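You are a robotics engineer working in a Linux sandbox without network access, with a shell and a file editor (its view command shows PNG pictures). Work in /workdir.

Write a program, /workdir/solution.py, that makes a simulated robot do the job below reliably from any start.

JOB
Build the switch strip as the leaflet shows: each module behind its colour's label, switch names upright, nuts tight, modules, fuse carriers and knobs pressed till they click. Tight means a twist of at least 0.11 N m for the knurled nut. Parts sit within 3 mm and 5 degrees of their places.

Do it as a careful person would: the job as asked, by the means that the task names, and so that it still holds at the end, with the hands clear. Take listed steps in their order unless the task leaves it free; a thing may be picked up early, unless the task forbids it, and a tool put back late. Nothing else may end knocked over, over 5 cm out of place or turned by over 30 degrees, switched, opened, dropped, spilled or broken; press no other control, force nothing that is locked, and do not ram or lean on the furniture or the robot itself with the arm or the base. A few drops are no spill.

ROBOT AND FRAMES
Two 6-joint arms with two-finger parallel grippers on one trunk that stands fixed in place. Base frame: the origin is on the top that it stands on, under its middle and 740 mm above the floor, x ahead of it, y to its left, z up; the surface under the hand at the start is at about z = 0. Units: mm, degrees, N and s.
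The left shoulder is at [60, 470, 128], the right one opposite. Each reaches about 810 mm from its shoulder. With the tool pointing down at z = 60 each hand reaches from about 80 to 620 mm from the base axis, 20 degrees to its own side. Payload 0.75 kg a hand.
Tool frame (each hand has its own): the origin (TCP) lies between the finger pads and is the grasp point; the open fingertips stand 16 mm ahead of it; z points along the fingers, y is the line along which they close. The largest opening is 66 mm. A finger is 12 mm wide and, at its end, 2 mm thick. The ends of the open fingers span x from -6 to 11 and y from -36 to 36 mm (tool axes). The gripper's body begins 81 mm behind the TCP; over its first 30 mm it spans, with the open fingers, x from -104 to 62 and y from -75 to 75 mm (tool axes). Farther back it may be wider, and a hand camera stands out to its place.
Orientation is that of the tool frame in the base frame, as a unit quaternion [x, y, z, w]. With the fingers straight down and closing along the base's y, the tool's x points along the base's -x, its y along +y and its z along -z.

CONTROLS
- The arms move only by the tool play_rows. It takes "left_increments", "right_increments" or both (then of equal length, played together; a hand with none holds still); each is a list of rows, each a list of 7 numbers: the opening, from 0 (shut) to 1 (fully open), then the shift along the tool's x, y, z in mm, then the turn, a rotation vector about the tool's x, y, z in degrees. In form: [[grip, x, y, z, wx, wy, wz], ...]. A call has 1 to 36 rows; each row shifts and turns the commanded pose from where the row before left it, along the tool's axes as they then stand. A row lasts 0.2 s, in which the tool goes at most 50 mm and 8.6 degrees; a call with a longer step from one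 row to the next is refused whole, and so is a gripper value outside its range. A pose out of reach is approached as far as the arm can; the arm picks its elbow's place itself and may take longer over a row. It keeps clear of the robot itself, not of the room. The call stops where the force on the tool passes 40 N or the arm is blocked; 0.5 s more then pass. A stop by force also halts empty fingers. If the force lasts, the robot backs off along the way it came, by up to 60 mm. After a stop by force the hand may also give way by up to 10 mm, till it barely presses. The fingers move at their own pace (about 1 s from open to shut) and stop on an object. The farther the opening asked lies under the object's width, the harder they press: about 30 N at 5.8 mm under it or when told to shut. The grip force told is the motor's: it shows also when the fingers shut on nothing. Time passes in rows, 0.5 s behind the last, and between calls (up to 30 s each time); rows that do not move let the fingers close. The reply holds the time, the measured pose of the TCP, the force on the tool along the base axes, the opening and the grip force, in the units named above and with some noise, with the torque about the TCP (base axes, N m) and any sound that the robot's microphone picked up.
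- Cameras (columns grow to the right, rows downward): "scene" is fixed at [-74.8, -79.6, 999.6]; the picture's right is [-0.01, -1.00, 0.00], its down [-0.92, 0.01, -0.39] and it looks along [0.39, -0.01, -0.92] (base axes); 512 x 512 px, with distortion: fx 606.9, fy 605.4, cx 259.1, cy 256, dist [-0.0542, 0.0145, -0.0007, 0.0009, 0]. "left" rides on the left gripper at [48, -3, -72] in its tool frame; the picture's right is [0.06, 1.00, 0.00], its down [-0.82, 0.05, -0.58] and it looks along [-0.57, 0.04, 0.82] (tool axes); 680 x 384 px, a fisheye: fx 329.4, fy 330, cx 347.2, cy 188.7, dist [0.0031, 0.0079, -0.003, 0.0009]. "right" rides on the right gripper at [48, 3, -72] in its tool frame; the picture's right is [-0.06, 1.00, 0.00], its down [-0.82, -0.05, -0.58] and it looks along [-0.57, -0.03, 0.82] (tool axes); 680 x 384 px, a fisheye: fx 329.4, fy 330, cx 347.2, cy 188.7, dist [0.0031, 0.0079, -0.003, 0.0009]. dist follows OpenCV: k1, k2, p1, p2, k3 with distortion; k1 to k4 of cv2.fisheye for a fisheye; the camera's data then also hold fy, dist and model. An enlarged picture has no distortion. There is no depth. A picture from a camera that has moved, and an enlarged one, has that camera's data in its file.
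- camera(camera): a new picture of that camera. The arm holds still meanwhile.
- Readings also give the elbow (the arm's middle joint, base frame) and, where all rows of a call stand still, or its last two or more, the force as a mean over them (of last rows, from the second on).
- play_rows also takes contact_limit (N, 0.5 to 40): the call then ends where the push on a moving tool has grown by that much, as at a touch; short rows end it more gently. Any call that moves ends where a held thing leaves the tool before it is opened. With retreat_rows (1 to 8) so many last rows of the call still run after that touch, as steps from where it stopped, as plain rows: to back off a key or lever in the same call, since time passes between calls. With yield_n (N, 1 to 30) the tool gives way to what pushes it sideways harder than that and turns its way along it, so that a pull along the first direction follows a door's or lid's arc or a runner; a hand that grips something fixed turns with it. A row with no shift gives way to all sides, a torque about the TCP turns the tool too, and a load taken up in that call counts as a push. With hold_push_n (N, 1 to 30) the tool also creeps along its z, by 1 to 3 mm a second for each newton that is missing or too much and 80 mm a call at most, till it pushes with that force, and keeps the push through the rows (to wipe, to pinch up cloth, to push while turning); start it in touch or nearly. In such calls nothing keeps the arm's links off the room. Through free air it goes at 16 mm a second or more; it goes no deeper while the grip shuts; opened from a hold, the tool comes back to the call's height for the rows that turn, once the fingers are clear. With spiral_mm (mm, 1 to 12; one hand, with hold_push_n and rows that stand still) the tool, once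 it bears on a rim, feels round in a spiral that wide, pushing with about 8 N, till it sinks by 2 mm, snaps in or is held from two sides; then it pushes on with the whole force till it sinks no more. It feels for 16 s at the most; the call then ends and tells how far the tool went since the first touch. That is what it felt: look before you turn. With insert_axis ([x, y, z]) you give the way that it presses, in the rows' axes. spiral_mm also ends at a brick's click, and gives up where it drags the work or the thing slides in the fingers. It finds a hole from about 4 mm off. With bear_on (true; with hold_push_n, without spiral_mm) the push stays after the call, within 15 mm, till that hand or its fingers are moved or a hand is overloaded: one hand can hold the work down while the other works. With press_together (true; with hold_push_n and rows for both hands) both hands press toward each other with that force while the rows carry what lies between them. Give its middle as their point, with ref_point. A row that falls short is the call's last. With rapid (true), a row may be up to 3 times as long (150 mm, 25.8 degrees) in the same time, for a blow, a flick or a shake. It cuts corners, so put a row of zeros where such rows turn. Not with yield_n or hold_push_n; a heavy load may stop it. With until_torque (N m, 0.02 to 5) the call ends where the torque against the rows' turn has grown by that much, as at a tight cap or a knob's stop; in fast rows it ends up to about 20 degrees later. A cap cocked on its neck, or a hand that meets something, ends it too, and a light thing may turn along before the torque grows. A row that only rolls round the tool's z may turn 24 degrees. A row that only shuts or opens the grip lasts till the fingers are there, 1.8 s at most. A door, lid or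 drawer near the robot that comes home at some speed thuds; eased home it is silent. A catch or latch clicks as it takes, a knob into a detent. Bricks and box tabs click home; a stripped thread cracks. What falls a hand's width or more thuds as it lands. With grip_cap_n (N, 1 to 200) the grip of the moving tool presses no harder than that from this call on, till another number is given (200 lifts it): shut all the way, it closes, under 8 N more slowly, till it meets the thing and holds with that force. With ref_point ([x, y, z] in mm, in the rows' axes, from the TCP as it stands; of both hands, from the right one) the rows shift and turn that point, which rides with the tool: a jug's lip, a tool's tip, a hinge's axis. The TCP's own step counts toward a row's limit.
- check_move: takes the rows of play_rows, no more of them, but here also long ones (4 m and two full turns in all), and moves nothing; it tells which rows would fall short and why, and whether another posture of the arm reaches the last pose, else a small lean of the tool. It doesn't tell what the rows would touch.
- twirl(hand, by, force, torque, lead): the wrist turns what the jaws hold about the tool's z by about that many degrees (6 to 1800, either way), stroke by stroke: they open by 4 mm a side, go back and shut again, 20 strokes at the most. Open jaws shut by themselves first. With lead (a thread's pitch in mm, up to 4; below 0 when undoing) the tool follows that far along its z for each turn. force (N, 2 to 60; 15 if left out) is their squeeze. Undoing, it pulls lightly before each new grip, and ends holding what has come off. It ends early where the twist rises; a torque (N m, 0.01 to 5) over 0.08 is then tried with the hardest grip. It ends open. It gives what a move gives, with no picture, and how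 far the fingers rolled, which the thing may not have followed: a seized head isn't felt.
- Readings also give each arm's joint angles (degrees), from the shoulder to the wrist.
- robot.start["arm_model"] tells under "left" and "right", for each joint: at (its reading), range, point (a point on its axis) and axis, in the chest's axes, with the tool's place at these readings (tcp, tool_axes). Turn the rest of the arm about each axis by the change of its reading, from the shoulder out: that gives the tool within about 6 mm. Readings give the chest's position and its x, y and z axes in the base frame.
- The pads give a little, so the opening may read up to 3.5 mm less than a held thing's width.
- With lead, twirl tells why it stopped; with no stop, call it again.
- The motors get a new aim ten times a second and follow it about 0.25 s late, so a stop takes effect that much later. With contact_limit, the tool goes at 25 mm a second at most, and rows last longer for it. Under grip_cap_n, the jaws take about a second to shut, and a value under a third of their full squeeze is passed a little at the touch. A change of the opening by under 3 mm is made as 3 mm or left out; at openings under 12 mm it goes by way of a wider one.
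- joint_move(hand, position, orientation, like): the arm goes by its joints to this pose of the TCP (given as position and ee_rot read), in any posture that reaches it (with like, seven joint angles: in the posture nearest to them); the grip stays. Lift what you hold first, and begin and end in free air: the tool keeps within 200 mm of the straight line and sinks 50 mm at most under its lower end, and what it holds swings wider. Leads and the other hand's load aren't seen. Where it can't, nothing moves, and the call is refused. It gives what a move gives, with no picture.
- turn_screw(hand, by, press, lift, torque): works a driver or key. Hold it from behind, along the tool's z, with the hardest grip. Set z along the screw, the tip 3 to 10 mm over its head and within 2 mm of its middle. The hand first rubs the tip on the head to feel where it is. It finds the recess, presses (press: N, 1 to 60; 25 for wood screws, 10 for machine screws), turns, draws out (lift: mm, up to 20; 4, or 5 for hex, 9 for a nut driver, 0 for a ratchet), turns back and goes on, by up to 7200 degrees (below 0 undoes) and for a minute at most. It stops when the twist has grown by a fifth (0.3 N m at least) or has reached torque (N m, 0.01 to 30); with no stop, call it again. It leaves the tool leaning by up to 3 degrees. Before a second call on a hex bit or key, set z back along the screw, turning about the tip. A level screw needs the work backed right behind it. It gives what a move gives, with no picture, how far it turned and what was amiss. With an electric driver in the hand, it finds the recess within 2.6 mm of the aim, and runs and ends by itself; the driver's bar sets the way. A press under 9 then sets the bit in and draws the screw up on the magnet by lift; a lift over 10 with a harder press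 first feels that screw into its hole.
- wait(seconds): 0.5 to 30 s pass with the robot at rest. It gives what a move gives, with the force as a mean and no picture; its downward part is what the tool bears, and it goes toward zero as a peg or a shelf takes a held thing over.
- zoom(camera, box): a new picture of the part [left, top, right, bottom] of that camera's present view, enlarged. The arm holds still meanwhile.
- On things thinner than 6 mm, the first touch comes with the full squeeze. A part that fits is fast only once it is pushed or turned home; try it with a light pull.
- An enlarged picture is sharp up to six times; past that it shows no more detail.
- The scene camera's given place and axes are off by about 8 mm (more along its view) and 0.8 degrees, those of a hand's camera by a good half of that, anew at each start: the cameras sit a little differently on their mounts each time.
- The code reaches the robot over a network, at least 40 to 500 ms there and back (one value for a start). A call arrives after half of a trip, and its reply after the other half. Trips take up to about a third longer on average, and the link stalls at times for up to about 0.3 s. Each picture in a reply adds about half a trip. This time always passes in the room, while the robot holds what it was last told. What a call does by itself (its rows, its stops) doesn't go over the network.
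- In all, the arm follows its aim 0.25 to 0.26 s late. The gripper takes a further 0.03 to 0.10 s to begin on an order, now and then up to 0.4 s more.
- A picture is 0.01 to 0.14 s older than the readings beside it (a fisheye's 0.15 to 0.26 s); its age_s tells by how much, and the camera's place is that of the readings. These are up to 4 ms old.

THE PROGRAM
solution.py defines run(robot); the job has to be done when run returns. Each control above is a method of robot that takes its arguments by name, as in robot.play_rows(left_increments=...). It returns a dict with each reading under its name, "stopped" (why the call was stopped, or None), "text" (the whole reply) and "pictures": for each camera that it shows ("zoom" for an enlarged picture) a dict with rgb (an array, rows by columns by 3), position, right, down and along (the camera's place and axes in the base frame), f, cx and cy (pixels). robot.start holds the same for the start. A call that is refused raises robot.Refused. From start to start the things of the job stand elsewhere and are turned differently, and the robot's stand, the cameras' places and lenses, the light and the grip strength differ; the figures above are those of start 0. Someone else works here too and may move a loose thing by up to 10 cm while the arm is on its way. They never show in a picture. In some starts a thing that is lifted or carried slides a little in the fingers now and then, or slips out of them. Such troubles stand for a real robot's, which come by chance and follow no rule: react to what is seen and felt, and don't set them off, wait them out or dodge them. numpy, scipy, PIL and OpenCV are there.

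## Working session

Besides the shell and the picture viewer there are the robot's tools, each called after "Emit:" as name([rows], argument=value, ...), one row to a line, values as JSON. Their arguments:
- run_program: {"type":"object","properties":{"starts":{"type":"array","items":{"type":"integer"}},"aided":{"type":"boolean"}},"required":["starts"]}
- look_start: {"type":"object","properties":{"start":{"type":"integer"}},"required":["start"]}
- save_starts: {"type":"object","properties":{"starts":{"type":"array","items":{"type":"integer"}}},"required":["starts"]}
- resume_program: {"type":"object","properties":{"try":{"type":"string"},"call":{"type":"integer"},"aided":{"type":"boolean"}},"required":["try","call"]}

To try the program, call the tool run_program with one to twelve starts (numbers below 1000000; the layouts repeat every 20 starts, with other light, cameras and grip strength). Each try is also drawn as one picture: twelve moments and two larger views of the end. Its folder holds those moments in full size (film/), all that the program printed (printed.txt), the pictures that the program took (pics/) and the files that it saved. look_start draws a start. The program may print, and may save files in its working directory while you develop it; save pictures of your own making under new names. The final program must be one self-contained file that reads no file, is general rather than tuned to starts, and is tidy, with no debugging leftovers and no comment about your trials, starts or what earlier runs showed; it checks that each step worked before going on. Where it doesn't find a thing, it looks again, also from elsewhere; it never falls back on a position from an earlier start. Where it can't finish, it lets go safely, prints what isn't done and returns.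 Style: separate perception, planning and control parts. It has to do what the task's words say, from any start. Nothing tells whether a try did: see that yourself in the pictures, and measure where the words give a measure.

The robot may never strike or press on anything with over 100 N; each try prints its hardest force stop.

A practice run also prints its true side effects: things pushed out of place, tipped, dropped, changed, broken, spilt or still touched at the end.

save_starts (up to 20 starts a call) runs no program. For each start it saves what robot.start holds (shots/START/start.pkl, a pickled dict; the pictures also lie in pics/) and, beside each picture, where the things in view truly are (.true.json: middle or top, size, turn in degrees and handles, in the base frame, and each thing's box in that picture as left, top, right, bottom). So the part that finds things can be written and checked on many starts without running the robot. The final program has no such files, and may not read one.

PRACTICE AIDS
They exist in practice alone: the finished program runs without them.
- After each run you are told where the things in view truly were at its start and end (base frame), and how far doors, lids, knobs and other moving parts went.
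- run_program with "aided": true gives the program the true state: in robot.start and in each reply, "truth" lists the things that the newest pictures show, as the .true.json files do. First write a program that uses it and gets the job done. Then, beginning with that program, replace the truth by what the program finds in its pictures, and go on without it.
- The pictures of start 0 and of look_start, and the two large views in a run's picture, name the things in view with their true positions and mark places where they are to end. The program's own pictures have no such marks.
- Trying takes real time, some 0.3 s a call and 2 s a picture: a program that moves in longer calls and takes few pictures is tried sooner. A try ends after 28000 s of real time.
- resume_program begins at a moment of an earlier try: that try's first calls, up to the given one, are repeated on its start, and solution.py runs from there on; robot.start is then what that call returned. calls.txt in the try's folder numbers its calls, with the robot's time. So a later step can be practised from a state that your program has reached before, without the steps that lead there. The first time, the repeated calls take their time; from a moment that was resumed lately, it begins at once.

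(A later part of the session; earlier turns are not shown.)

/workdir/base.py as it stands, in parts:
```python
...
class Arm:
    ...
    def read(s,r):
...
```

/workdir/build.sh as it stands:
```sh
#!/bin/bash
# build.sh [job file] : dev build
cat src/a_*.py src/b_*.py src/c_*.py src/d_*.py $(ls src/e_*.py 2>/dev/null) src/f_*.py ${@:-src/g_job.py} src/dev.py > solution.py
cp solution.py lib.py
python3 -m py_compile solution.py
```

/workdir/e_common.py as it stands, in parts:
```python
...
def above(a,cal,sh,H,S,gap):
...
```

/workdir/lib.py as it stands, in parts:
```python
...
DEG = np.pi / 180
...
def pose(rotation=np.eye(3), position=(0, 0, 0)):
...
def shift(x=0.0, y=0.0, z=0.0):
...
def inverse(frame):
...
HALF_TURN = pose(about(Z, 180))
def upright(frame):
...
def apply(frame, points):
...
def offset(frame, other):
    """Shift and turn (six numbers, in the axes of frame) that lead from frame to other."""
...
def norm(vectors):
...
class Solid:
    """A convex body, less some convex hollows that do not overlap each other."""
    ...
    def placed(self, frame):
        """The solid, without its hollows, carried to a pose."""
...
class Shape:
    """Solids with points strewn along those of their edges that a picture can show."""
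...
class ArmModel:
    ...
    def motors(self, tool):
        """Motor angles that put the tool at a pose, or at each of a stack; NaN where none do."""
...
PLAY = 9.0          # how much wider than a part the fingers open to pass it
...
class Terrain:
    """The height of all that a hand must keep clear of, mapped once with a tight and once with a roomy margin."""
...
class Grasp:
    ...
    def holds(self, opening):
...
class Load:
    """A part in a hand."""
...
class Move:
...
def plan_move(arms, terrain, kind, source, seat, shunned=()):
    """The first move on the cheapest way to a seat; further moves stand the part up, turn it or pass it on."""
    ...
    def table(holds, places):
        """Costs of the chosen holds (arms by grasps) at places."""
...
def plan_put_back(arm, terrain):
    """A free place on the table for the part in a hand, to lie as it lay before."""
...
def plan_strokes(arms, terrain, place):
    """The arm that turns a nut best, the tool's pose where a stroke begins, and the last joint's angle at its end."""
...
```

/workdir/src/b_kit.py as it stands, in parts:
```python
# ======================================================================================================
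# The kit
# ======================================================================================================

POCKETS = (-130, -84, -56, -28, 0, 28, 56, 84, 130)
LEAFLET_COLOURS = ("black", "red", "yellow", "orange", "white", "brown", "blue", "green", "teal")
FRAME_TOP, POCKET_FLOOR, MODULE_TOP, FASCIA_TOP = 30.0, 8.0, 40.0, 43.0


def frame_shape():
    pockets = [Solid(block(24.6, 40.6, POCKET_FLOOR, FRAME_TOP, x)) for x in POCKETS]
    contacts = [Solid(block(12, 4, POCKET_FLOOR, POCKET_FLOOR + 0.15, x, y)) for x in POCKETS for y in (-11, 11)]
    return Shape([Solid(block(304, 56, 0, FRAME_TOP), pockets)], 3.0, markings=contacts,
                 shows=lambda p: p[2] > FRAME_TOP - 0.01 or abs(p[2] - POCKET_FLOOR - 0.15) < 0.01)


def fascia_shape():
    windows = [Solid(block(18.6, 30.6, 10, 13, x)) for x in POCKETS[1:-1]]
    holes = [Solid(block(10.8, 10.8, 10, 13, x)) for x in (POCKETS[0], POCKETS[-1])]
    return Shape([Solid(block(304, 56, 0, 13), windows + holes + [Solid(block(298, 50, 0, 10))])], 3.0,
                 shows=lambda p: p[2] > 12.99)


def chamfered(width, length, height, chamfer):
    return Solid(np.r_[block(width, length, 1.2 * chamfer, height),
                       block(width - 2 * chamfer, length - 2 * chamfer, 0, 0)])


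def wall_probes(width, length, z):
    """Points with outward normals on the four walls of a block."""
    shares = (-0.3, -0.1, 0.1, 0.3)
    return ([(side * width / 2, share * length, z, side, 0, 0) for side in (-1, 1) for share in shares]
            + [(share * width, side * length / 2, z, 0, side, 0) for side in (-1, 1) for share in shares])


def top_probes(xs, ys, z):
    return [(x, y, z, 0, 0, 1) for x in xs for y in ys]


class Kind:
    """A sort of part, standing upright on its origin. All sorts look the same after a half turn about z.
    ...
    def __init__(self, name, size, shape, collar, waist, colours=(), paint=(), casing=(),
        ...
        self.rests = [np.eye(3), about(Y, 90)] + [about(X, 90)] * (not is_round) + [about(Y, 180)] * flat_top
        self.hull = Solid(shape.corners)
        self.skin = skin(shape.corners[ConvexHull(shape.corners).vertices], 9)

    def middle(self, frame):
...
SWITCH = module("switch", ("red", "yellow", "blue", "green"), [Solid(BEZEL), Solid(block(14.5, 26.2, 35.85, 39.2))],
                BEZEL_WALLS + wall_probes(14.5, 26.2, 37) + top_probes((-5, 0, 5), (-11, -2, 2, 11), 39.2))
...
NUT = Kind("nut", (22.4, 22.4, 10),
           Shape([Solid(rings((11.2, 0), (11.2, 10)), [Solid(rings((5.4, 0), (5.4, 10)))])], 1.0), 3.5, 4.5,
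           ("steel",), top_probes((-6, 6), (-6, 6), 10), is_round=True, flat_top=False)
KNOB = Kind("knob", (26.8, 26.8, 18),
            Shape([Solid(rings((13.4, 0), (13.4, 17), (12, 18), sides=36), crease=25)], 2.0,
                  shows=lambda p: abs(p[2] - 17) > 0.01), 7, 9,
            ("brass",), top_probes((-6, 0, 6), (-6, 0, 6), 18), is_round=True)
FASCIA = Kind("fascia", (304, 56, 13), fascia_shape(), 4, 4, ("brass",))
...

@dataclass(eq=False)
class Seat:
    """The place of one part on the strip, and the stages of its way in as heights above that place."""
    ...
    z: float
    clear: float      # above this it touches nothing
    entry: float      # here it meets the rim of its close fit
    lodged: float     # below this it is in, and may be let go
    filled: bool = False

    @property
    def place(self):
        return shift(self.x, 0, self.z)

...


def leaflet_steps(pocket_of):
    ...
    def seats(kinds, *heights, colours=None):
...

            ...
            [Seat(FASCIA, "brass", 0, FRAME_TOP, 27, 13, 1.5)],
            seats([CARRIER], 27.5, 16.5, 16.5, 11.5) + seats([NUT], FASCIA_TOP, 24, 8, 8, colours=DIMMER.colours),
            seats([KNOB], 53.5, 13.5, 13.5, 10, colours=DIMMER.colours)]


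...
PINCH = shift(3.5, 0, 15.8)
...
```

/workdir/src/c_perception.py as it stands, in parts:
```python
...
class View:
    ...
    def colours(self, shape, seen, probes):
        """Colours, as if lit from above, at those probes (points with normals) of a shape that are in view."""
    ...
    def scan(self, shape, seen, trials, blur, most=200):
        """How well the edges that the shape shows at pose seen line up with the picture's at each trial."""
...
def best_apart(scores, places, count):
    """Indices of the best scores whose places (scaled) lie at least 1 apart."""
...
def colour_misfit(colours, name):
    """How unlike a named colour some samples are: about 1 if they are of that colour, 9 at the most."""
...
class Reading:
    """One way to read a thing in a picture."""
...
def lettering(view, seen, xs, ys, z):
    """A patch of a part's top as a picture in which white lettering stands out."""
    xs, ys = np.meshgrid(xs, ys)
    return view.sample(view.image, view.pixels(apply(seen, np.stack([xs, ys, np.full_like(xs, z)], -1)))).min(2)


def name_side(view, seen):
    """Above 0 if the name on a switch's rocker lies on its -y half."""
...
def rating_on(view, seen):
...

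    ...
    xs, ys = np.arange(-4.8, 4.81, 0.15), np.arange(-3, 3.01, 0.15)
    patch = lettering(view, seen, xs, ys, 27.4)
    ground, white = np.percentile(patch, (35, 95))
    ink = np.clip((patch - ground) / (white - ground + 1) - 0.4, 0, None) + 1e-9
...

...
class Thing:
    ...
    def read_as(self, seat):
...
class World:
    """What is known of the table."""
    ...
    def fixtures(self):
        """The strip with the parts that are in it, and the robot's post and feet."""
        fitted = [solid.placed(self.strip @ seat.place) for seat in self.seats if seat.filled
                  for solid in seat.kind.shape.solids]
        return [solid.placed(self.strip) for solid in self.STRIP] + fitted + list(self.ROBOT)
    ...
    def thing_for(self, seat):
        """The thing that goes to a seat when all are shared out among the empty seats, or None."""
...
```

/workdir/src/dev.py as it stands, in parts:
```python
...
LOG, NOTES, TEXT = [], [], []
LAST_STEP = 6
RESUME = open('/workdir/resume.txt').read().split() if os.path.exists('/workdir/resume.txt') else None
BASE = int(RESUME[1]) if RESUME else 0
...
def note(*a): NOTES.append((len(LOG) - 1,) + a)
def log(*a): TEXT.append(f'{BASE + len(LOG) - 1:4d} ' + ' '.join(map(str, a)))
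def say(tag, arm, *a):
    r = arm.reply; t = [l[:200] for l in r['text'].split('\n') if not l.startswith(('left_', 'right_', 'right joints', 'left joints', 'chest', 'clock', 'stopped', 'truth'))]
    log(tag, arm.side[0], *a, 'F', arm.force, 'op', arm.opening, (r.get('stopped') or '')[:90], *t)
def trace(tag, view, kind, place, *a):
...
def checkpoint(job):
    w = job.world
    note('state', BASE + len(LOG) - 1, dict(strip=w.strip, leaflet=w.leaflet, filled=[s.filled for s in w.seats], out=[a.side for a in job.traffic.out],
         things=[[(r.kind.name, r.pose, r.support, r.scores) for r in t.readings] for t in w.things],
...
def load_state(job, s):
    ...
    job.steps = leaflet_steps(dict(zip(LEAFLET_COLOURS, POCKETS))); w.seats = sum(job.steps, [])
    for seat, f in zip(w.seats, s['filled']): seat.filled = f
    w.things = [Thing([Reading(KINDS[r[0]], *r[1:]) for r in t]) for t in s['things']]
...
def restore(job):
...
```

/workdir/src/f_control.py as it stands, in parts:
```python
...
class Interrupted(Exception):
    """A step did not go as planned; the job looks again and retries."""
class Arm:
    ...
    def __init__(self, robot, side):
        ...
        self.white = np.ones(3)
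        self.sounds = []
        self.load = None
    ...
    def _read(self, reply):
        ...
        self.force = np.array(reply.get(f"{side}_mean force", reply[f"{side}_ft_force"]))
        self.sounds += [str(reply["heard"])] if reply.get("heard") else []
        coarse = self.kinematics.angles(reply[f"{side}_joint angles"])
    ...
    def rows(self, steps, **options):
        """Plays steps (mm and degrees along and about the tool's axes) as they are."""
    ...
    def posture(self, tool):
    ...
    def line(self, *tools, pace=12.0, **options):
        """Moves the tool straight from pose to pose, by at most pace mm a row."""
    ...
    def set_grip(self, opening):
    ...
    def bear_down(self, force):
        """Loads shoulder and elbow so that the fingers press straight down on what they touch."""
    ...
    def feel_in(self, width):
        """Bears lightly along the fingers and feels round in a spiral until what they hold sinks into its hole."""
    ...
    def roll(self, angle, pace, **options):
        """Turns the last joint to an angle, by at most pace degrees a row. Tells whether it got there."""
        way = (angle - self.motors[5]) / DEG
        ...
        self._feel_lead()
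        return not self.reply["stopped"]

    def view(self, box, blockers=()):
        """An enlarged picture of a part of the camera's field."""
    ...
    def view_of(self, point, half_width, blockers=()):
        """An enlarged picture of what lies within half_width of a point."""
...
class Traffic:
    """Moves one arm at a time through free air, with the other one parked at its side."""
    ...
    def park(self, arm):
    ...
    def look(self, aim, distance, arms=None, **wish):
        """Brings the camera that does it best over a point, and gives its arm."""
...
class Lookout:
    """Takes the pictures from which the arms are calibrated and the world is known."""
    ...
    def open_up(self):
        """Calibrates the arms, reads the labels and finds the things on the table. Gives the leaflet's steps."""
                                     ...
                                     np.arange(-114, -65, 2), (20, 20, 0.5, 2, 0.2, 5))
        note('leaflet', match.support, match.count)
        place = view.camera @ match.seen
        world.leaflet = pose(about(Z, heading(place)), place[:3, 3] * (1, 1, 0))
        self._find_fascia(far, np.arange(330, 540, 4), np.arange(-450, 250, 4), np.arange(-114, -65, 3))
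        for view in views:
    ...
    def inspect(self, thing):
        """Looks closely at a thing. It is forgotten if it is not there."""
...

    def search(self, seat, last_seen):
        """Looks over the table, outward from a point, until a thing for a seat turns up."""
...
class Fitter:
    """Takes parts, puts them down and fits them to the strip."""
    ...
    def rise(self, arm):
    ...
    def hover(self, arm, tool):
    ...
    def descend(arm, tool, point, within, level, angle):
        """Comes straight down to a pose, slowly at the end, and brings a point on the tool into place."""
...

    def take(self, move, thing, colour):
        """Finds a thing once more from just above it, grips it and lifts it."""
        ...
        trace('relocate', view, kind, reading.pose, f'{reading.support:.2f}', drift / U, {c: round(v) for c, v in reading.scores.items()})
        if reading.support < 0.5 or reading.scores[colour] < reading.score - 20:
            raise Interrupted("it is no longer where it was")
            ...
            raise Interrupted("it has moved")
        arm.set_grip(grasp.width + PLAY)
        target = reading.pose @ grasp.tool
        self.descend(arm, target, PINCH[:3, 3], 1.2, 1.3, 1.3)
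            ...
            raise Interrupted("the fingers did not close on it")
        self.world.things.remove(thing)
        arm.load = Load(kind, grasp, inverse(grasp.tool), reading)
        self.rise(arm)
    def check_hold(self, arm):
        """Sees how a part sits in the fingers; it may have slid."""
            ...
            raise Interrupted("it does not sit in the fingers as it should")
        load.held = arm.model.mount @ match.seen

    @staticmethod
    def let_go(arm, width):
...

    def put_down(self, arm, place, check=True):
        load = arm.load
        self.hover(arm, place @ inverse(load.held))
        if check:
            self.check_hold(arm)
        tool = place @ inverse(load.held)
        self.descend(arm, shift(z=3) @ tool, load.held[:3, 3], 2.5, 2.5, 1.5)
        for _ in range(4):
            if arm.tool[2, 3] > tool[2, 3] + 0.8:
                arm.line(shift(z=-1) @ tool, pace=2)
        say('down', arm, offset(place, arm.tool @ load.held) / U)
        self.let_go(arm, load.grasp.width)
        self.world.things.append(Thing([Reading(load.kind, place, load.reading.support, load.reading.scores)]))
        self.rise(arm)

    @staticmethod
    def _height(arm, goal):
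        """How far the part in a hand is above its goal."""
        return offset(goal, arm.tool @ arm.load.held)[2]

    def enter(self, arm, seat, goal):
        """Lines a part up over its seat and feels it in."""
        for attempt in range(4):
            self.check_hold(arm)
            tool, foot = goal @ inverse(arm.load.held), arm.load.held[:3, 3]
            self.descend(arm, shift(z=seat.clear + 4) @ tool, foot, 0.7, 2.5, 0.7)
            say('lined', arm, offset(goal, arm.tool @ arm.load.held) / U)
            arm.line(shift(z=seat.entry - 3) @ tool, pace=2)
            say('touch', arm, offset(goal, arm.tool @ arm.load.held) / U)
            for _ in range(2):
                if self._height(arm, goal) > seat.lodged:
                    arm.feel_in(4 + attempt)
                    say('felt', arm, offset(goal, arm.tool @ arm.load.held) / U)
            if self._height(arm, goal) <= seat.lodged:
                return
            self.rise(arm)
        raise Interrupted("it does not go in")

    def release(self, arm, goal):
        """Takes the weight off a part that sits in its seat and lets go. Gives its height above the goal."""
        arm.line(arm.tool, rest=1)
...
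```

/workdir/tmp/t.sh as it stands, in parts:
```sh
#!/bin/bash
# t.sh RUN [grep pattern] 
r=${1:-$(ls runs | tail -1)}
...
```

```bash
cd /workdir && cp -r src tmp/src_028 && python3 - <<'E'
import re
def sub(f,a,b,n=1):
    s=open(f).read(); assert s.count(a)>=1,(f,a); assert n!=1 or s.count(a)==1,(f,a,s.count(a)); open(f,'w').write(s.replace(a,b))
K='src/b_kit.py'
sub(K,'''    filled: bool = False

    @property
    def place(self):''','''    height: float = None    # where the part is, once it is in
    fast: bool = False      # whether it has clicked or is tight

    @property
    def filled(self):
        return self.height is not None

    @property
    def place(self):''')
sub(K,'''    clear: float      # above this it touches nothing
    entry: float      # here it meets the rim of its close fit
    lodged: float     # below this it is in, and may be let go''','''    clear: float            # above this it touches nothing
    entry: float            # here it meets the rim of its close fit
    lodged: float           # below this it is in, and may be let go''')
sub(K,'seats([NUT], FASCIA_TOP, 24, 8, 8, colours','seats([NUT], 44.5, 22.5, 6.5, 6.5, colours')
sub(K,'seats([KNOB], 53.5, 13.5, 13.5, 10,','seats([KNOB], 57, 10, 10, 6.5,')
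sub(K,'FRAME_TOP, POCKET_FLOOR, MODULE_TOP, FASCIA_TOP = 30.0, 8.0, 40.0, 43.0','FRAME_TOP, POCKET_FLOOR = 30.0, 8.0\nTHREAD_PITCH, THREAD_LENGTH = 0.75, 4.7')
sub(K,'''        self.hull = Solid(shape.corners)
''','''        self.hull = Solid(shape.corners)
        self.crown = Shape(shape.solids, shape.spacing, shows=lambda p: p[2] > size[2] - 0.7)
''')
P='src/c_perception.py'
sub(P,'''    """A patch of a part's top as a picture in which white lettering stands out."""''','''    """A patch of a part's top as seen from straight above."""''')
sub(P,"np.full_like(xs, z)], -1)))).min(2)","np.full_like(xs, z)], -1))))")
sub(P,"    patch = lettering(view, seen, xs, ys, 27.4)\n","    patch = lettering(view, seen, xs, ys, 27.4).min(2)\n")
sub(P,'''@dataclass(eq=False)
class Thing:''','''def find_seated(view, seat, place):
    """The pose of the part that sits in or on a seat, or None if there is none."""
    kind, heights = seat.kind, np.arange(-1, seat.clear + 2, 0.5)[:, None]
    trials = inverse(view.camera) @ place @ pose(position=heights * Z)
    scores = view.scan(kind.crown, trials[0], trials, 2.5)
    match = max((view.fit(kind.crown, trials[k], (1, 1, 2, 3, 3, 2), (6, 4, 3, 2, 2))
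                 for k in best_apart(scores, heights / 4, 4)), key=lambda one: one.support)
    misfit = colour_misfit(view.colours(kind.shape, match.seen, kind.paint[kind.paint[:, 5] > 0]), seat.colour)
    trace('seated', view, kind, view.camera @ match.seen, f'{match.support:.2f} {misfit:.1f}', offset(place, view.camera @ match.seen) / U)
    return view.camera @ match.seen if match.support > 0.6 and misfit < 5 else None


@dataclass(eq=False)
class Thing:''')
sub(P,"solid.placed(self.strip @ seat.place) for seat","solid.placed(self.strip @ seat.place @ shift(z=seat.height)) for seat")
sub(P,"""for seat in self.seats if seat.filled
                  for solid in seat.kind.shape.solids]""","""
                  for seat in self.seats if seat.filled for solid in seat.kind.shape.solids]""")
sub(P,"shift(z=seat.height)) \n","shift(z=seat.height))\n")
C='src/f_control.py'
sub(C,'self.sounds = []','self.sounds = ""')
sub(C,'''self.sounds += [str(reply["heard"])] if reply.get("heard") else []''','''self.sounds += str(reply.get("heard") or "")''')
sub(C,'''        """Turns the last joint to an angle, by at most pace degrees a row. Tells whether it got there."""''','''        """Turns the last joint to an angle, by at most pace degrees a row. Tells why it stopped short, if it did."""''')
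sub(C,'''        return not self.reply["stopped"]''','''        return self.reply["stopped"] or ""''')
sub(C,'''        note('leaflet', match.support, match.count)
''','''        note('leaflet', match.support, match.count)
        if match.support < 0.5:
            raise Interrupted("the leaflet is not in sight")
''')
sub(C,'''    def search(self, seat, last_seen):''','''    def look_into(self, seat):
        """The pose of the part that is in a seat, or None."""
        place = self.world.strip @ seat.place
        top = apply(place, Z * seat.kind.size[2])
        if seat.kind is FASCIA:
            return find_seated(self.traffic.look(top, 260, yaw=0).view(self.WIDE), seat, place)
        return find_seated(self.traffic.look(top, 160, yaw=0, lean=(-10, 0)).view_of(top, 45), seat, place)

    def search(self, seat, last_seen):''')
s=open(C).read()
i=s.index('    def put_down(self, arm, place, check=True):')
s=s[:i]+'''    def put_down(self, arm, place, check=True):
        load = arm.load
        self.hover(arm, place @ inverse(load.held))
        if check:
            self.check_hold(arm)
        tool = place @ inverse(load.held)
        try:
            self.descend(arm, shift(z=3) @ tool, load.held[:3, 3], 2.5, 2.5, 1.5)
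            for _ in range(4):
                if arm.tool[2, 3] > tool[2, 3] + 0.8:
                    arm.line(shift(z=-1) @ tool, pace=2)
        except Interrupted:
            # A part that has slid in the fingers meets the table early.
            if check or arm.tool[2, 3] > tool[2, 3] + 20:
                raise
        say('down', arm, offset(place, arm.tool @ load.held) / U)
        self.let_go(arm, load.grasp.width)
        self.world.things.append(Thing([Reading(load.kind, place, load.reading.support, load.reading.scores)]))
        self.rise(arm)

    @staticmethod
    def _height(arm, goal):
        """How far the part in a hand is above its goal."""
        return offset(goal, arm.tool @ arm.load.held)[2]

    def enter(self, arm, seat, goal):
        """Lines a part up over its seat and feels it in."""
        for attempt in range(4):
            self.check_hold(arm)
            tool, foot = goal @ inverse(arm.load.held), arm.load.held[:3, 3]
            self.descend(arm, shift(z=seat.clear + 4) @ tool, foot, 0.7, 2.5, 0.7)
            say('lined', arm, offset(goal, arm.tool @ arm.load.held) / U)
            arm.line(shift(z=seat.entry - 3) @ tool, pace=2)
            say('touch', arm, offset(goal, arm.tool @ arm.load.held) / U)
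            for _ in range(2):
                if self._height(arm, goal) > seat.lodged:
                    arm.feel_in(4 + attempt)
                    say('felt', arm, offset(goal, arm.tool @ arm.load.held) / U)
            if not arm.load.grasp.holds(arm.opening):
                raise Interrupted("it has slipped")
            if self._height(arm, goal) <= seat.lodged:
                return
            self.rise(arm)
        raise Interrupted("it does not go in")

    def fit(self, move, seat):
        """Puts the part in a hand into its seat and lets go."""
        arm = move.arm
        self.hover(arm, move.target @ inverse(arm.load.held))
        arm.sounds = ""
        self.enter(arm, seat, move.target)
        arm.line(arm.tool, rest=1)
        seat.height = self._height(arm, move.target)
        self.let_go(arm, move.grasp.width)
        self.rise(arm)

    def take_out(self, move, place):
        """Grips a part that sits badly in its seat and puts it back on the table."""
        arm, grasp = move.arm, move.grasp
        self.hover(arm, place @ grasp.tool)
        self.grasp_at(arm, grasp, place)
        arm.load = Load(move.kind, grasp, inverse(grasp.tool), Reading(move.kind, place, 1.0, dict.fromkeys(move.kind.colours, 0)))
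        self.recover(arm)

    def press_home(self, move, seat):
        """Presses on a part with the fingertips, harder each time. Tells whether it has clicked."""
        arm, kind = move.arm, seat.kind
        touch = shift(z=kind.size[2] - kind.collar) @ move.target @ move.grasp.tool
        self.hover(arm, shift(z=seat.height) @ touch)
        arm.set_grip(kind.fingertips)
        for limit in (31, 34, 37):
            if "snap" in arm.sounds or seat.height < -4:
                break
            self.descend(arm, shift(z=seat.height + 6) @ touch, PINCH[:3, 3], 1.0, 3.0, 1.5)
            with contextlib.suppress(Interrupted):
                arm.line(shift(z=min(seat.height, 5) - 2) @ touch, pace=2)
                say('tips', arm, offset(touch, arm.tool) / U)
                force = 11
                while "snap" not in arm.sounds and max(force, arm.force[2]) < limit and seat.height > -4:
                    arm.bear_down(force)
                    say(f'bear{force:.0f}', arm, offset(touch, arm.tool) / U)
                    seat.height = arm.tool[2, 3] - touch[2, 3]
                    force += np.clip((limit + 3 - arm.force[2]) / 2.5, 1, 4)
            arm.bear_down(0)
        self.rise(arm)
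        return "snap" in arm.sounds

    def tighten(self, seat):
        """Runs a nut down its thread, stroke by stroke. Tells whether it has withstood the twist twice."""
        arm, tool, end = plan_strokes(self.traffic.arms, Terrain(self.world), self.world.strip @ seat.place)
        start, stop = arm.posture(tool)[5], ""
        self.hover(arm, shift(z=20) @ tool)
        seat.height = min(seat.height, THREAD_LENGTH)
        for _ in range(14):
            # A nut spins best near the wrist's axis, but takes a twist best at the middle of the fingertips.
            trying, aside = bool(stop), 2.8 if stop else 0.9
            arm.set_grip(NUT.size[0] + PLAY)
            self.descend(arm, shift(z=seat.height + 1.5) @ tool @ shift(x=-aside), Z * PINCH[2, 3], 0.8, 1.3, 1.5)
            arm.set_grip(0)
            say('grip', arm, offset(tool, arm.tool) / U, arm.reply[arm.side + '_ft_torque'])
            if arm.opening < NUT.size[0] - 4:
                raise Interrupted("the fingers did not close on the nut")
            stop = arm.roll(start + 24 * DEG if trying else end, 2.5 if trying else 8.5, until_torque=0.17)
            say('stroke', arm, offset(tool, arm.tool)[:3], round((arm.motors[5] - start) / DEG), arm.reply[arm.side + '_ft_torque'], [(t['centre'], t['yaw']) for t in arm.reply.get('truth', []) if 'nut' in t['name'] and t['centre'][2] > 30])
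            seat.height = max(seat.height - (arm.motors[5] - start) / (360 * DEG) * THREAD_PITCH, 0)
            if arm.opening < NUT.size[0] - 4:
                self.rise(arm)
            self.let_go(arm, NUT.size[0])
            if trying and "torque" in stop:
                self.rise(arm)
                return True
            arm.roll(start, 20)
        self.rise(arm)
        return False

    def recover(self, arm):
        """Brings a hand back to free air, and to the table whatever it still holds."""
        if arm.grip == 0:
            arm.set_grip(0)
            if arm.opening < 4:
                arm.load = None
            elif arm.load is None:
                self.let_go(arm, arm.opening)
        self.rise(arm)
        if arm.load:
            self.put_down(arm, plan_put_back(arm, Terrain(self.world)), check=False)


'''
a=s.index('        arm.set_grip(grasp.width + PLAY)\n        target = reading.pose')
b=s.index('        self.world.things.remove(thing)\n        arm.load = Load')
s=s[:a]+'        self.grasp_at(arm, grasp, reading.pose)\n'+s[b:]
s=s.replace('''    def take(self, move, thing, colour):''','''    def grasp_at(self, arm, grasp, place):
        """Comes down on a part from above and shuts the fingers on it."""
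        arm.set_grip(grasp.width + PLAY)
        self.descend(arm, place @ grasp.tool, PINCH[:3, 3], 1.2, 1.3, 1.3)
        arm.set_grip(0)
        say('shut', arm, offset(place @ grasp.tool, arm.tool) / U)
        if not grasp.holds(arm.opening):
            self.let_go(arm, max(grasp.width, arm.opening))
            raise Interrupted("the fingers did not close on it")

    def take(self, move, thing, colour):''')
s=s.replace('''    def take_out(self, move, place):
        """Grips a part that sits badly in its seat and puts it back on the table."""
        arm, grasp = move.arm, move.grasp
        self.hover(arm, place @ grasp.tool)
        self.grasp_at(arm, grasp, place)
        arm.load = Load(move.kind, grasp, inverse(grasp.tool), Reading(move.kind, place, 1.0, dict.fromkeys(move.kind.colours, 0)))
''','''    def take_out(self, move, seat, place):
        """Grips a part that sits badly in its seat and puts it back on the table."""
        arm, grasp = move.arm, move.grasp
        self.hover(arm, place @ grasp.tool)
        self.grasp_at(arm, grasp, place)
        arm.load = Load(seat.kind, grasp, inverse(grasp.tool), Reading(seat.kind, place, scores={seat.colour: 0}))
        seat.height = None
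''')
open(C,'w').write(s)

open('src/g_job.py','w').write('''# ======================================================================================================
# The job
# ======================================================================================================

class Job:
    """Fills the seats in the leaflet's order. A seat that gives trouble is tried again after the rest of its step."""

    ROUNDS = 5

    def __init__(self, robot):
        self.world = World()
        self.traffic = Traffic(robot, self.world)
        self.lookout = Lookout(self.world, self.traffic)
        self.fitter = Fitter(self.world, self.traffic)
        self.steps = []
        self.last_seen = {}     # for each seat: where its part was last known to be
        self.fitting = {}       # for each seat: the move by which its part was brought to it
        self.shunned = []       # moves that have just failed

    def find(self, seat):
        """The thing for a seat, as a close look shows it."""
        world = self.world
        while (thing := world.thing_for(seat)) and not thing.checked:
            self.last_seen[seat] = thing.middle
            self.lookout.inspect(thing)
        if thing is None:
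            log('search', seat)
            self.lookout.search(seat, self.last_seen.get(seat, world.strip[:3, 3]))
            thing = world.thing_for(seat)
        if thing is None:
            raise Interrupted("it is nowhere to be seen")
        reading = thing.read_as(seat)
        thing.readings.sort(key=lambda one: one is not reading)
        return thing

    def plan(self, seat, thing):
        """The next move with a thing. Neighbours that seem to be in its way get a close look first."""
        world = self.world
        while True:
            move = plan_move(self.traffic.arms, Terrain(world, thing), seat.kind, thing.readings[0].pose,
                             world.strip @ seat.place, self.shunned)
            doubtful = [other for other in world.things
                        if not other.checked and norm(other.middle - thing.middle) < (70 if move else 150)]
            if not doubtful or thing not in world.things:
                break
            self.lookout.inspect(doubtful[0])
        if move is None or thing not in world.things:
            raise Interrupted("there is no way to take it")
        return move

    def fill(self, seat):
        """Brings a part into its seat, by way of the table if it has to be stood up, turned or passed on."""
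        for _ in range(6):
            thing = self.find(seat)
            move = self.plan(seat, thing)
            say(f'== {seat} {"fit" if move.is_final else "stage"} {move.cost:.1f}', move.arm, thing.middle, move.target[:3, 3], 'pitch %.0f' % (np.arccos(np.clip(-(move.source @ move.grasp.tool)[2, 2], -1, 1)) / DEG))
            thing.checked = False
            self.last_seen[seat] = thing.middle
            self.shunned.append(move)
            self.fitter.take(move, thing, seat.colour)
            if move.is_final:
                self.fitting[seat] = move
                self.fitter.fit(move, seat)
            else:
                self.fitter.put_down(move.arm, move.target)
            self.shunned.clear()
            if seat.filled:
                return
        raise Interrupted("it does not come to stand as it should")

    def fasten(self, seat):
        if seat.kind is NUT:
            seat.fast = self.fitter.tighten(seat)
        else:
            seat.fast = seat.kind is FASCIA or self.fitter.press_home(self.fitting[seat], seat)
        if not seat.fast:
            raise Interrupted("it does not come tight" if seat.kind is NUT else "it does not click")
        seat.height = 0.0
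        if SEE: self.lookout.look_into(seat)

    def take_stock(self, seat):
        """After a mishap at a seat: sees whether its part is in it, and takes out one that sits badly."""
        move, place = self.fitting[seat], self.lookout.look_into(seat)
        if place is None:
            seat.height = None
            return
        if place[:3, 1] @ move.target[:3, 1] < 0 and not seat.kind.is_round:
            place = place @ HALF_TURN
        seat.height = offset(move.target, place)[2]
        if seat.height > seat.lodged + 1:
            self.fitter.take_out(move, seat, move.target @ shift(z=seat.height))

    def complete(self, seat):
        if seat in self.fitting and (seat.filled or self.world.thing_for(seat) is None):
            self.take_stock(seat)
        if not seat.filled:
            self.fill(seat)
        self.fasten(seat)

    def recover(self, seat):
        for arm in list(self.traffic.out):
            if arm.load:
                self.last_seen[seat] = arm.tool[:3, 3] * (1, 1, 0)
            for _ in range(4):
                with contextlib.suppress(Interrupted):
                    self.fitter.recover(arm)
                    break

    def attempt(self, seat):
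        try:
            self.complete(seat)
        except Interrupted as reason:
            print(f"{seat}: {reason}")
            log('!!!!', seat, reason)
            self.recover(seat)

    def survey(self):
        for _ in range(3):
            try:
                return self.lookout.open_up()
            except Interrupted as reason:
                print(f"survey: {reason}")
                self.recover(None)
        return []

    def build(self):
        self.steps = self.steps or self.survey()
        for step in self.steps[:LAST_STEP]:
            for seat in step * self.ROUNDS:
                if not seat.fast:
                    checkpoint(self)
                    self.attempt(seat)
            if not all(seat.fast for seat in step):
                break
        checkpoint(self)

    def finish(self):
        """Parks both arms with open hands and tells what is left to do."""
        for arm in self.traffic.arms:
            with contextlib.suppress(Interrupted):
                self.traffic.park(arm)
        left = [str(seat) for step in self.steps for seat in step if not seat.fast] if self.steps else ["everything"]
        print("Not done: " + ", ".join(left) if left else "The switch strip is built.")


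def run(robot):
    job = Job(robot)
    restore(job)
    job.build()
    job.finish()
''')
D='src/dev.py'
sub(D,"LAST_STEP = 6","LAST_STEP = 6\nSEE = True")
sub(D,"filled=[s.filled for s in w.seats]","filled=[(s.height, s.fast) for s in w.seats]")
sub(D,"seat.filled = f","seat.height, seat.fast = f if isinstance(f, tuple) else (0.0 if f else None, f)")
sub(D,"if not l.startswith((","if not l.startswith(('heard', ")
sub(D,"(r.get('stopped') or '')[:90], *t)","(r.get('stopped') or '')[:90], r.get('heard') or '', *t)")
sub(C,'''        load.held = arm.model.mount @ match.seen
''','''        load.held = arm.model.mount @ match.seen
        if load.kind is SWITCH and load.grasp.fits: log('name held %.2f' % name_side(view, match.seen))
''')
sub(C,'''        if reading.support < 0.5 or''','''        if kind is SWITCH and upright(reading.pose): log('name hover %.2f' % name_side(view, inverse(view.camera) @ reading.pose))
        if reading.support < 0.5 or''')
E
./build.sh && python3 -c "import lib"
grep -n "heard" runs/028_start20/calls.txt | head -3; python3 - <<'E'
import pickle
L,N=pickle.load(open('/workdir/runs/028_start20/log.pkl','rb'))
print([ (l[2].get('heard')) for l in L if l[2].get('heard')]); print([k for k in L[-1][2]])
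E
```

```text
['snap', 'snap']
['stopped', 'text', 'clock', 'left_position', 'left_ee_rot', 'left_ft_force', 'left_ft_torque', 'left_opening', 'left_gripper_force', 'left_joint angles', 'left_elbow', 'right_position', 'right_ee_rot', 'right_ft_force', 'right_ft_torque', 'right_opening', 'right_gripper_force', 'right_joint angles', 'right_elbow', "right joints allow a turn about the tool's z of", 'chest position', 'chest axes', 'truth', 'pictures']
```

Emit:
run_program(starts=[1,2,3], aided=true)

```text
start 1: the program ran to its end; ended at 2353 s after 982 calls; force stops 0; side effects: none; picture: runs/029_start1/film.png
truly, at the start (base frame, mm): brass fascia middle [454.0, -6.0, 7.0], turned 88.0 degrees; red switch module middle [443.0, -294.0, 12.0], turned -180.0 degrees; yellow switch module middle [344.0, 149.0, 20.0], turned -112.0 degrees; blue switch module middle [160.0, 182.0, 20.0], turned -109.0 degrees; green switch module middle [284.0, 61.0, 12.0], turned -41.0 degrees; white pilot lamp middle [200.0, -383.0, 12.0], turned -92.0 degrees; orange fuse holder middle [103.0, -179.0, 12.0], turned -99.0 degrees; brown fuse holder middle [318.0, -395.0, 12.0], turned -57.0 degrees; black dimmer module middle [259.0, -317.0, 30.0], turned -101.0 degrees; teal dimmer module middle [268.0, 133.0, 30.0], turned -122.0 degrees; orange fuse carrier middle [324.0, -304.0, 14.0], turned -77.0 degrees; brown fuse carrier middle [190.0, -163.0, 6.0], turned 62.0 degrees; knurled nut middle [257.0, -11.0, 5.0], turned 112.0 degrees; knurled nut middle [272.0, -76.0, 5.0], turned -92.0 degrees; dimmer knob middle [281.0, -143.0, 9.0], turned -66.0 degrees; dimmer knob middle [195.0, -27.0, 9.0], turned -61.0 degrees
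truly, at the end (base frame, mm): brass fascia middle [350.0, -100.0, 37.0], turned 90.0 degrees; red switch module middle [350.0, -16.0, 28.0], turned -90.0 degrees; yellow switch module middle [350.0, -44.0, 28.0], turned -90.0 degrees; blue switch module middle [350.0, -156.0, 28.0], turned -90.0 degrees; green switch module middle [350.0, -184.0, 28.0], turned -90.0 degrees; white pilot lamp middle [350.0, -100.0, 28.0], turned 90.0 degrees; orange fuse holder middle [350.0, -72.0, 26.0], turned 91.0 degrees; brown fuse holder middle [350.0, -128.0, 26.0], turned -90.0 degrees; black dimmer module middle [350.0, 30.0, 38.0], turned 90.0 degrees; teal dimmer module middle [350.0, -230.0, 38.0], turned -90.0 degrees; orange fuse carrier middle [350.0, -72.0, 42.0], turned -90.0 degrees; brown fuse carrier middle [350.0, -128.0, 41.0], turned -90.0 degrees; knurled nut middle [350.0, -230.0, 48.0], turned 158.0 degrees; knurled nut middle [350.0, 30.0, 49.0], turned -138.0 degrees; dimmer knob middle [350.0, -230.0, 66.0], turned 53.0 degrees; dimmer knob middle [350.0, 30.0, 66.0], turned 102.0 degrees
steel nut at -130 mm: it is no longer where it was
The switch strip is built.
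cpu 106

start 2: the program ran to its end; ended at 2045 s after 901 calls; force stops 0; side effects: none; picture: runs/029_start2/film.png
truly, at the start (base frame, mm): brass fascia middle [437.0, -6.0, 7.0], turned -99.0 degrees; red switch module middle [389.0, -298.0, 20.0], turned -127.0 degrees; yellow switch module middle [302.0, 136.0, 12.0], turned -5.0 degrees; blue switch module middle [170.0, 167.0, 20.0], turned -59.0 degrees; green switch module middle [231.0, 34.0, 20.0], turned -73.0 degrees; white pilot lamp middle [373.0, -407.0, 12.0], turned 165.0 degrees; orange fuse holder middle [144.0, 94.0, 12.0], turned 67.0 degrees; brown fuse holder middle [155.0, -78.0, 12.0], turned 82.0 degrees; black dimmer module middle [199.0, -350.0, 12.0], turned -41.0 degrees; teal dimmer module middle [432.0, 220.0, 30.0], turned -67.0 degrees; orange fuse carrier middle [309.0, -152.0, 14.0], turned -116.0 degrees; brown fuse carrier middle [233.0, -211.0, 14.0], turned -83.0 degrees; knurled nut middle [300.0, 12.0, 5.0], turned -83.0 degrees; knurled nut middle [296.0, -51.0, 5.0], turned -99.0 degrees; dimmer knob middle [237.0, -144.0, 9.0], turned 79.0 degrees; dimmer knob middle [231.0, -90.0, 9.0], turned -78.0 degrees
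truly, at the end (base frame, mm): brass fascia middle [350.0, -100.0, 37.0], turned -90.0 degrees; red switch module middle [350.0, -16.0, 28.0], turned -90.0 degrees; yellow switch module middle [350.0, -44.0, 28.0], turned -90.0 degrees; blue switch module middle [350.0, -156.0, 29.0], turned -90.0 degrees; green switch module middle [350.0, -184.0, 28.0], turned -90.0 degrees; white pilot lamp middle [350.0, -100.0, 28.0], turned 90.0 degrees; orange fuse holder middle [350.0, -72.0, 26.0], turned -90.0 degrees; brown fuse holder middle [350.0, -128.0, 26.0], turned -90.0 degrees; teal dimmer module middle [350.0, -230.0, 38.0], turned -90.0 degrees; orange fuse carrier middle [350.0, -72.0, 42.0], turned -89.0 degrees; brown fuse carrier middle [350.0, -128.0, 42.0], turned -90.0 degrees; knurled nut middle [350.0, 30.0, 49.0], turned 32.0 degrees; knurled nut middle [350.0, -230.0, 49.0], turned -57.0 degrees; dimmer knob middle [350.0, -230.0, 66.0], turned -159.0 degrees; dimmer knob middle [350.0, 30.0, 66.0], turned -46.0 degrees
The switch strip is built.
cpu 93

start 3: the program ran to its end; ended at 1264 s after 538 calls; force stops 0; side effects: none; picture: runs/029_start3/film.png
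truly, at the start (base frame, mm): brass fascia middle [472.0, 59.0, 7.0], turned -99.0 degrees; red switch module middle [345.0, -424.0, 20.0], turned -94.0 degrees; yellow switch module middle [371.0, 145.0, 12.0], turned 76.0 degrees; blue switch module middle [289.0, 233.0, 20.0], turned -84.0 degrees; green switch module middle [281.0, 61.0, 12.0], turned 165.0 degrees; white pilot lamp middle [352.0, -533.0, 12.0], turned -105.0 degrees; orange fuse holder middle [284.0, -35.0, 12.0], turned -2.0 degrees; brown fuse holder middle [457.0, -449.0, 12.0], turned 97.0 degrees; black dimmer module middle [228.0, -331.0, 30.0], turned -94.0 degrees; teal dimmer module middle [254.0, 134.0, 30.0], turned -94.0 degrees; orange fuse carrier middle [144.0, -147.0, 6.0], turned -36.0 degrees; brown fuse carrier middle [227.0, -150.0, 14.0], turned -56.0 degrees; knurled nut middle [226.0, -40.0, 5.0], turned -87.0 degrees; knurled nut middle [293.0, -113.0, 5.0], turned -108.0 degrees; dimmer knob middle [304.0, -172.0, 9.0], turned -80.0 degrees; dimmer knob middle [195.0, -88.0, 9.0], turned -69.0 degrees
truly, at the end (base frame, mm): brass fascia middle [472.0, 59.0, 7.0], turned -99.0 degrees; red switch module middle [350.0, -16.0, 28.0], turned -90.0 degrees; yellow switch module middle [350.0, -44.0, 29.0], turned -90.0 degrees; blue switch module middle [350.0, -156.0, 28.0], turned -90.0 degrees; green switch module middle [350.0, -184.0, 28.0], turned -90.0 degrees; white pilot lamp middle [350.0, -100.0, 28.0], turned 89.0 degrees; orange fuse holder middle [350.0, -72.0, 26.0], turned 90.0 degrees; brown fuse holder middle [350.0, -128.0, 26.0], turned 90.0 degrees; black dimmer module middle [350.0, 30.0, 53.0], turned 91.0 degrees; teal dimmer module middle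 [350.0, -230.0, 38.0], turned 90.0 degrees; orange fuse carrier middle [144.0, -147.0, 6.0], turned -36.0 degrees; brown fuse carrier middle [227.0, -150.0, 14.0], turned -56.0 degrees; knurled nut middle [226.0, -40.0, 5.0], turned -87.0 degrees; knurled nut middle [293.0, -113.0, 5.0], turned -108.0 degrees; dimmer knob middle [304.0, -172.0, 9.0], turned -80.0 degrees; dimmer knob middle [195.0, -88.0, 9.0], turned -69.0 degrees
green switch at +84 mm: no free way
black dimmer at -130 mm: out of reach
black dimmer at -130 mm: out of reach
black dimmer at -130 mm: out of reach
black dimmer at -130 mm: out of reach
black dimmer at -130 mm: out of reach
Not done: black dimmer at -130 mm, brass fascia at +0 mm, orange fuse carrier at -28 mm, brown fuse carrier at +28 mm, steel nut at -130 mm, steel nut at +130 mm, brass knob at -130 mm, brass knob at +130 mm
cpu 73
```

View /workdir/runs/029_start1/film.png

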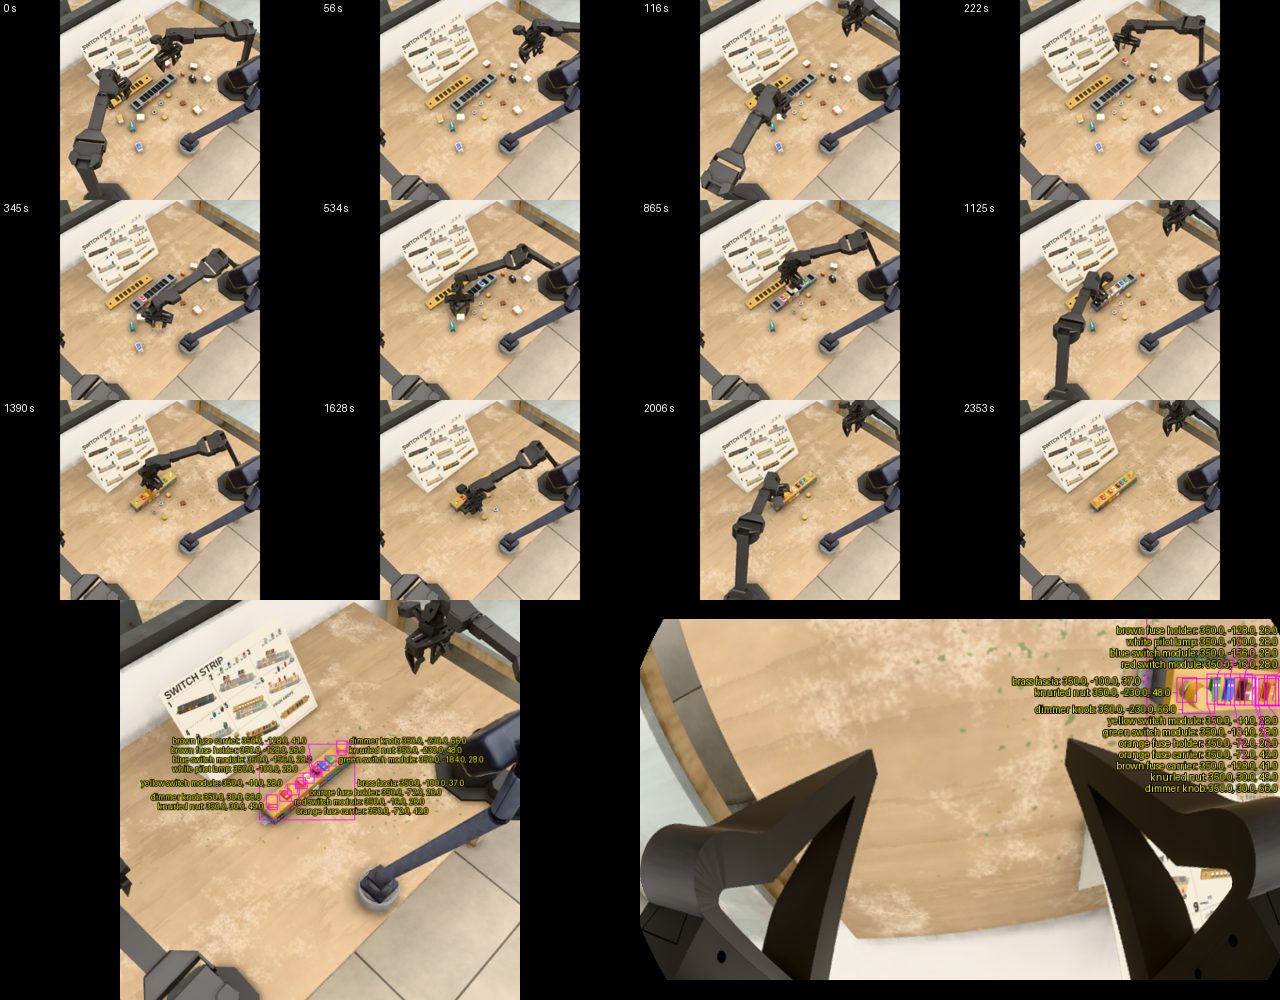

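```bash
cd /workdir; tmp/t.sh 029_start3 "" 170 | sed -n '/green switch/,$p' | grep -vE "relocate|lined|name|checkp" | awk '/green switch/||/black dimmer/{p=1} /== (white|orange|brown|teal)/{p=0} p' | head -50
```

```text
 194 == green switch at +84 mm stage 7.1 l [281.1  60.5  12.6] [287.1  60.3  11.9] pitch 0 F [ 5.8 -0.2  3.4] op 65.8  
 202 shut l [ 0.9 -0.1 -0.2  0.   0.   0.5] F [ 0.9 -0.7  3.7] op 38.7  
 205 held 0.78 [ 0.6 -0.   1.1  0.  -0.3  0.4]
 208 down l [-0.6  1.  -0.3 -0.1  0.1  0.2] F [ 2.3 -4.3  7.1] op 38.7  
 212 == green switch at +84 mm stage 4.1 r [271.8  56.5  12.7] [237.3  10.7   0. ] pitch 45 F [6.3 0.5 3.5] op 65.8  
 220 shut r [ 0.4 -0.2  0.2 -0.1 -0.   0.1] F [-0.8 -2.   2.8] op 38.7  
 221 !!!! green switch at +84 mm no free way
 227 down r [-0.4 -1.2 -0.9 -0.1 -0.1 -0.3] F [-0.2  1.5  3. ] op 38.7  
 231 == green switch at +84 mm stage 4.1 l [271.   46.6  12.6] [236.4  25.7   0. ] pitch 45 F [5.6 0.2 2.9] op 65.8  
 239 shut l [-0.5 -0.3 -0.8  0.4 -0.3 -0.1] F [ 0.5 -0.9  3. ] op 38.7  
 243 held 0.63 [ 0.6  0.  -0.1  0.2  0.  -0.2]
 246 down l [0.3 0.  0.4 0.  0.  0.1] F [-6.   6.8  2.5] op 38.7  
 252 == green switch at +84 mm fit 0.0 r [236.1  26.   16.5] [ 345.3 -183.8    8. ] pitch 0 F [6.2 0.9 3.4] op 65.8  
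 262 shut r [-0.5 -0.1  0.5  0.2 -0.1  0. ] F [-2.7 -7.1  0.9] op 38.7  
 265 held 0.74 [ 0.7 -0.1  0.2  0.1 -0.6 -0.1]
 269 touch r [ 0.1 -0.4 19.   0.  -0.   0. ] F [0.8 2.  3.2] op 38.7  
 270 felt r [ 0.1  0.   7.8 -0.3 -0.3 -0.3] F [-0.9 -0.7  5.6] op 38.7 it sank and bears again  : [0.2, 0.2, -6.6]
 279 tips r [-1.7  0.4 -7.2  0.3 -0.2 -0.3] F [-0.1  0.7  9. ] op 34.1  
 280 bear11 r [-1.4  0.2 -4.9  0.1 -0.2 -0.4] F [-0.   0.3 15.9] op 34.1  
 281 bear15 r [-1.3  0.3  0.2 -0.1  0.1 -0.4] F [ 2.3  3.1 19.1] op 34.1  snap
 285 seated 0.85 1.8 [-0.3 -0.5  1.2 -0.1 -0.  -0.1]
 446 == black dimmer at -130 mm fit 3.9 r [ 223.9 -330.6   16.7] [345.6  30.2   8. ] pitch 0 F [5.8 4.1 0.6] op 65.8  
 452 shut r [-0.6 -0.4 -0.2 -0.2  0.2 -0.5] F [1.2 1.6 4.5] op 38.9  
 456 held 0.78 [-0.3 -0.1 -0.9 -0.5  0.5  0.2]
 458 touch r [ 0.4 -0.4 15.8 -0.  -0.1 -0.1] F [2.8 3.8 2.5] op 38.9  
 463 !!!! black dimmer at -130 mm out of reach
 519 !!!! black dimmer at -130 mm out of reach
 522 seated 0.80 0.8 [-0.   0.5 14.9  1.6  0.3  0. ]
 525 !!!! black dimmer at -130 mm out of reach
 528 seated 0.79 0.8 [ 0.1  0.6 14.8  1.5  0.1  0.3]
 531 !!!! black dimmer at -130 mm out of reach
 534 seated 0.79 0.7 [-0.1  0.6 15.2  1.6  0.4  0.1]
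 537 !!!! black dimmer at -130 mm out of reach
```

```bash
cd /workdir && cat > tmp/l.py <<'E'
import pickle,sys,numpy as np
np.set_printoptions(precision=1,suppress=True,linewidth=200)
L,N=pickle.load(open(f'runs/{sys.argv[1]}/log.pkl','rb'))
base=int(sys.argv[4]) if len(sys.argv)>4 else 0
for i in range(int(sys.argv[2])-base,int(sys.argv[3])-base+1):
    n,kw,r=L[i]
    if n!='play_rows': print(i+base,n); continue
    s='left' if 'left_increments' in kw else 'right'; rows=np.array(kw[s+'_increments'])
    if 'refused' in r: print(i+base,'refused',r['refused'][:150]); continue
    print(i+base,s[0],len(rows),'g%.0f'%(rows[-1,0]*66),rows[:,1:].sum(0),'->',np.array(r[s+'_position']),'j',np.array(r[s+'_joint angles'])[[0,1,3,4,5,6]].round().astype(int),'F',np.array(r[s+'_ft_force']).round().astype(int),'op',r[s+'_opening'],(r['stopped'] or '')[:80],r.get('heard') or '')
E
python3 tmp/l.py 029_start3 456 468; python3 tmp/l.py 029_start3 219 222
```

```text
456 zoom
457 r 6 g0 [ 1.6 -3.5 -8.1 -2.   1.7 -0.7] -> [347.5  31.1  76.5] j [ 61  53  35  -3  92 147] F [12 21  1] op 38.9  
458 r 7 g0 [-1.9 -2.9 27.8  1.2 -1.8 -0.1] -> [347.3  30.7  64.1] j [ 61  53  37  -3  90 147] F [2 3 3] op 38.9  
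459 r 2 g0 [ 0.  0. -0. -0.  0.  0.] -> [347.3  30.7  64.1] j [ 61  53  37  -3  90 147] F [2 4 2] op 38.9  
460 r 1 g49 [0. 0. 0. 0. 0. 0.] -> [345.7  28.2  60.9] j [ 61  53  37  -3  91 147] F [-10 -18  -2] op 48.9  
461 r 5 g49 [ -0.8   2.2 -46.1  -0.1   0.2  -0. ] -> [345.5  29.7 107.1] j [ 61  56  23  -3 101 147] F [ -8 -15  -3] op 48.9  
462 r 4 g49 [  0.5   6.1 -22.3  -0.8   3.2   0.5] -> [348.1  34.6 117.6] j [ 61  56  21  -2 101 146] F [ 8 17  1] op 48.9  
463 r 1 g34 [0. 0. 0. 0. 0. 0.] -> [347.5  34.4 130.2] j [ 61  57  16  -2 104 146] F [-5 -8 -1] op 33.9  
464 r 28 g66 [-250.  -259.3 -114.3    2.5    0.5  -83.1] -> [ 302.1 -483.9  242.8] j [ -4 -22 109   1  93  -1] F [6 0 4] op 65.9  
465 l 21 g66 [-190.  -381.9  121.1  -12.5   17.2   60.4] -> [272.6 106.5 103.3] j [60 28 76 -1 94  2] F [-5  8 -1] op 65.8  
466 zoom
467 l 26 g66 [ 10.8 -34.9  13.5 -11.3 -14.1 124.6] -> [247.6 131.8  95.6] j [  61    9  104   -1   65 -121] F [1 0 3] op 65.8  
468 zoom
219 r 7 g49 [ 1.9 -2.2  7.6  0.1 -0.   0.5] -> [254.   62.5  27.9] j [ 84  40  82 -57  53  97] F [-1 -5  2] op 48.8  
220 r 1 g0 [0. 0. 0. 0. 0. 0.] -> [254.   62.4  27.5] j [ 84  40  82 -57  53  97] F [0 1 2] op 38.7  
221 r 3 g0 [-28.    1.3 -23.9  -0.9  -0.8   0.9] -> [253.9  60.7  46.4] j [ 84  37  82 -56  54  94] F [ 0  1 -6] op 38.7  
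222 r 1 g0 [0. 0. 0. 0. 0. 0.] -> [253.9  60.7  46.4] j [ 84  37  82 -56  54  94] F [ 0  1 -6] op 38.7  
```

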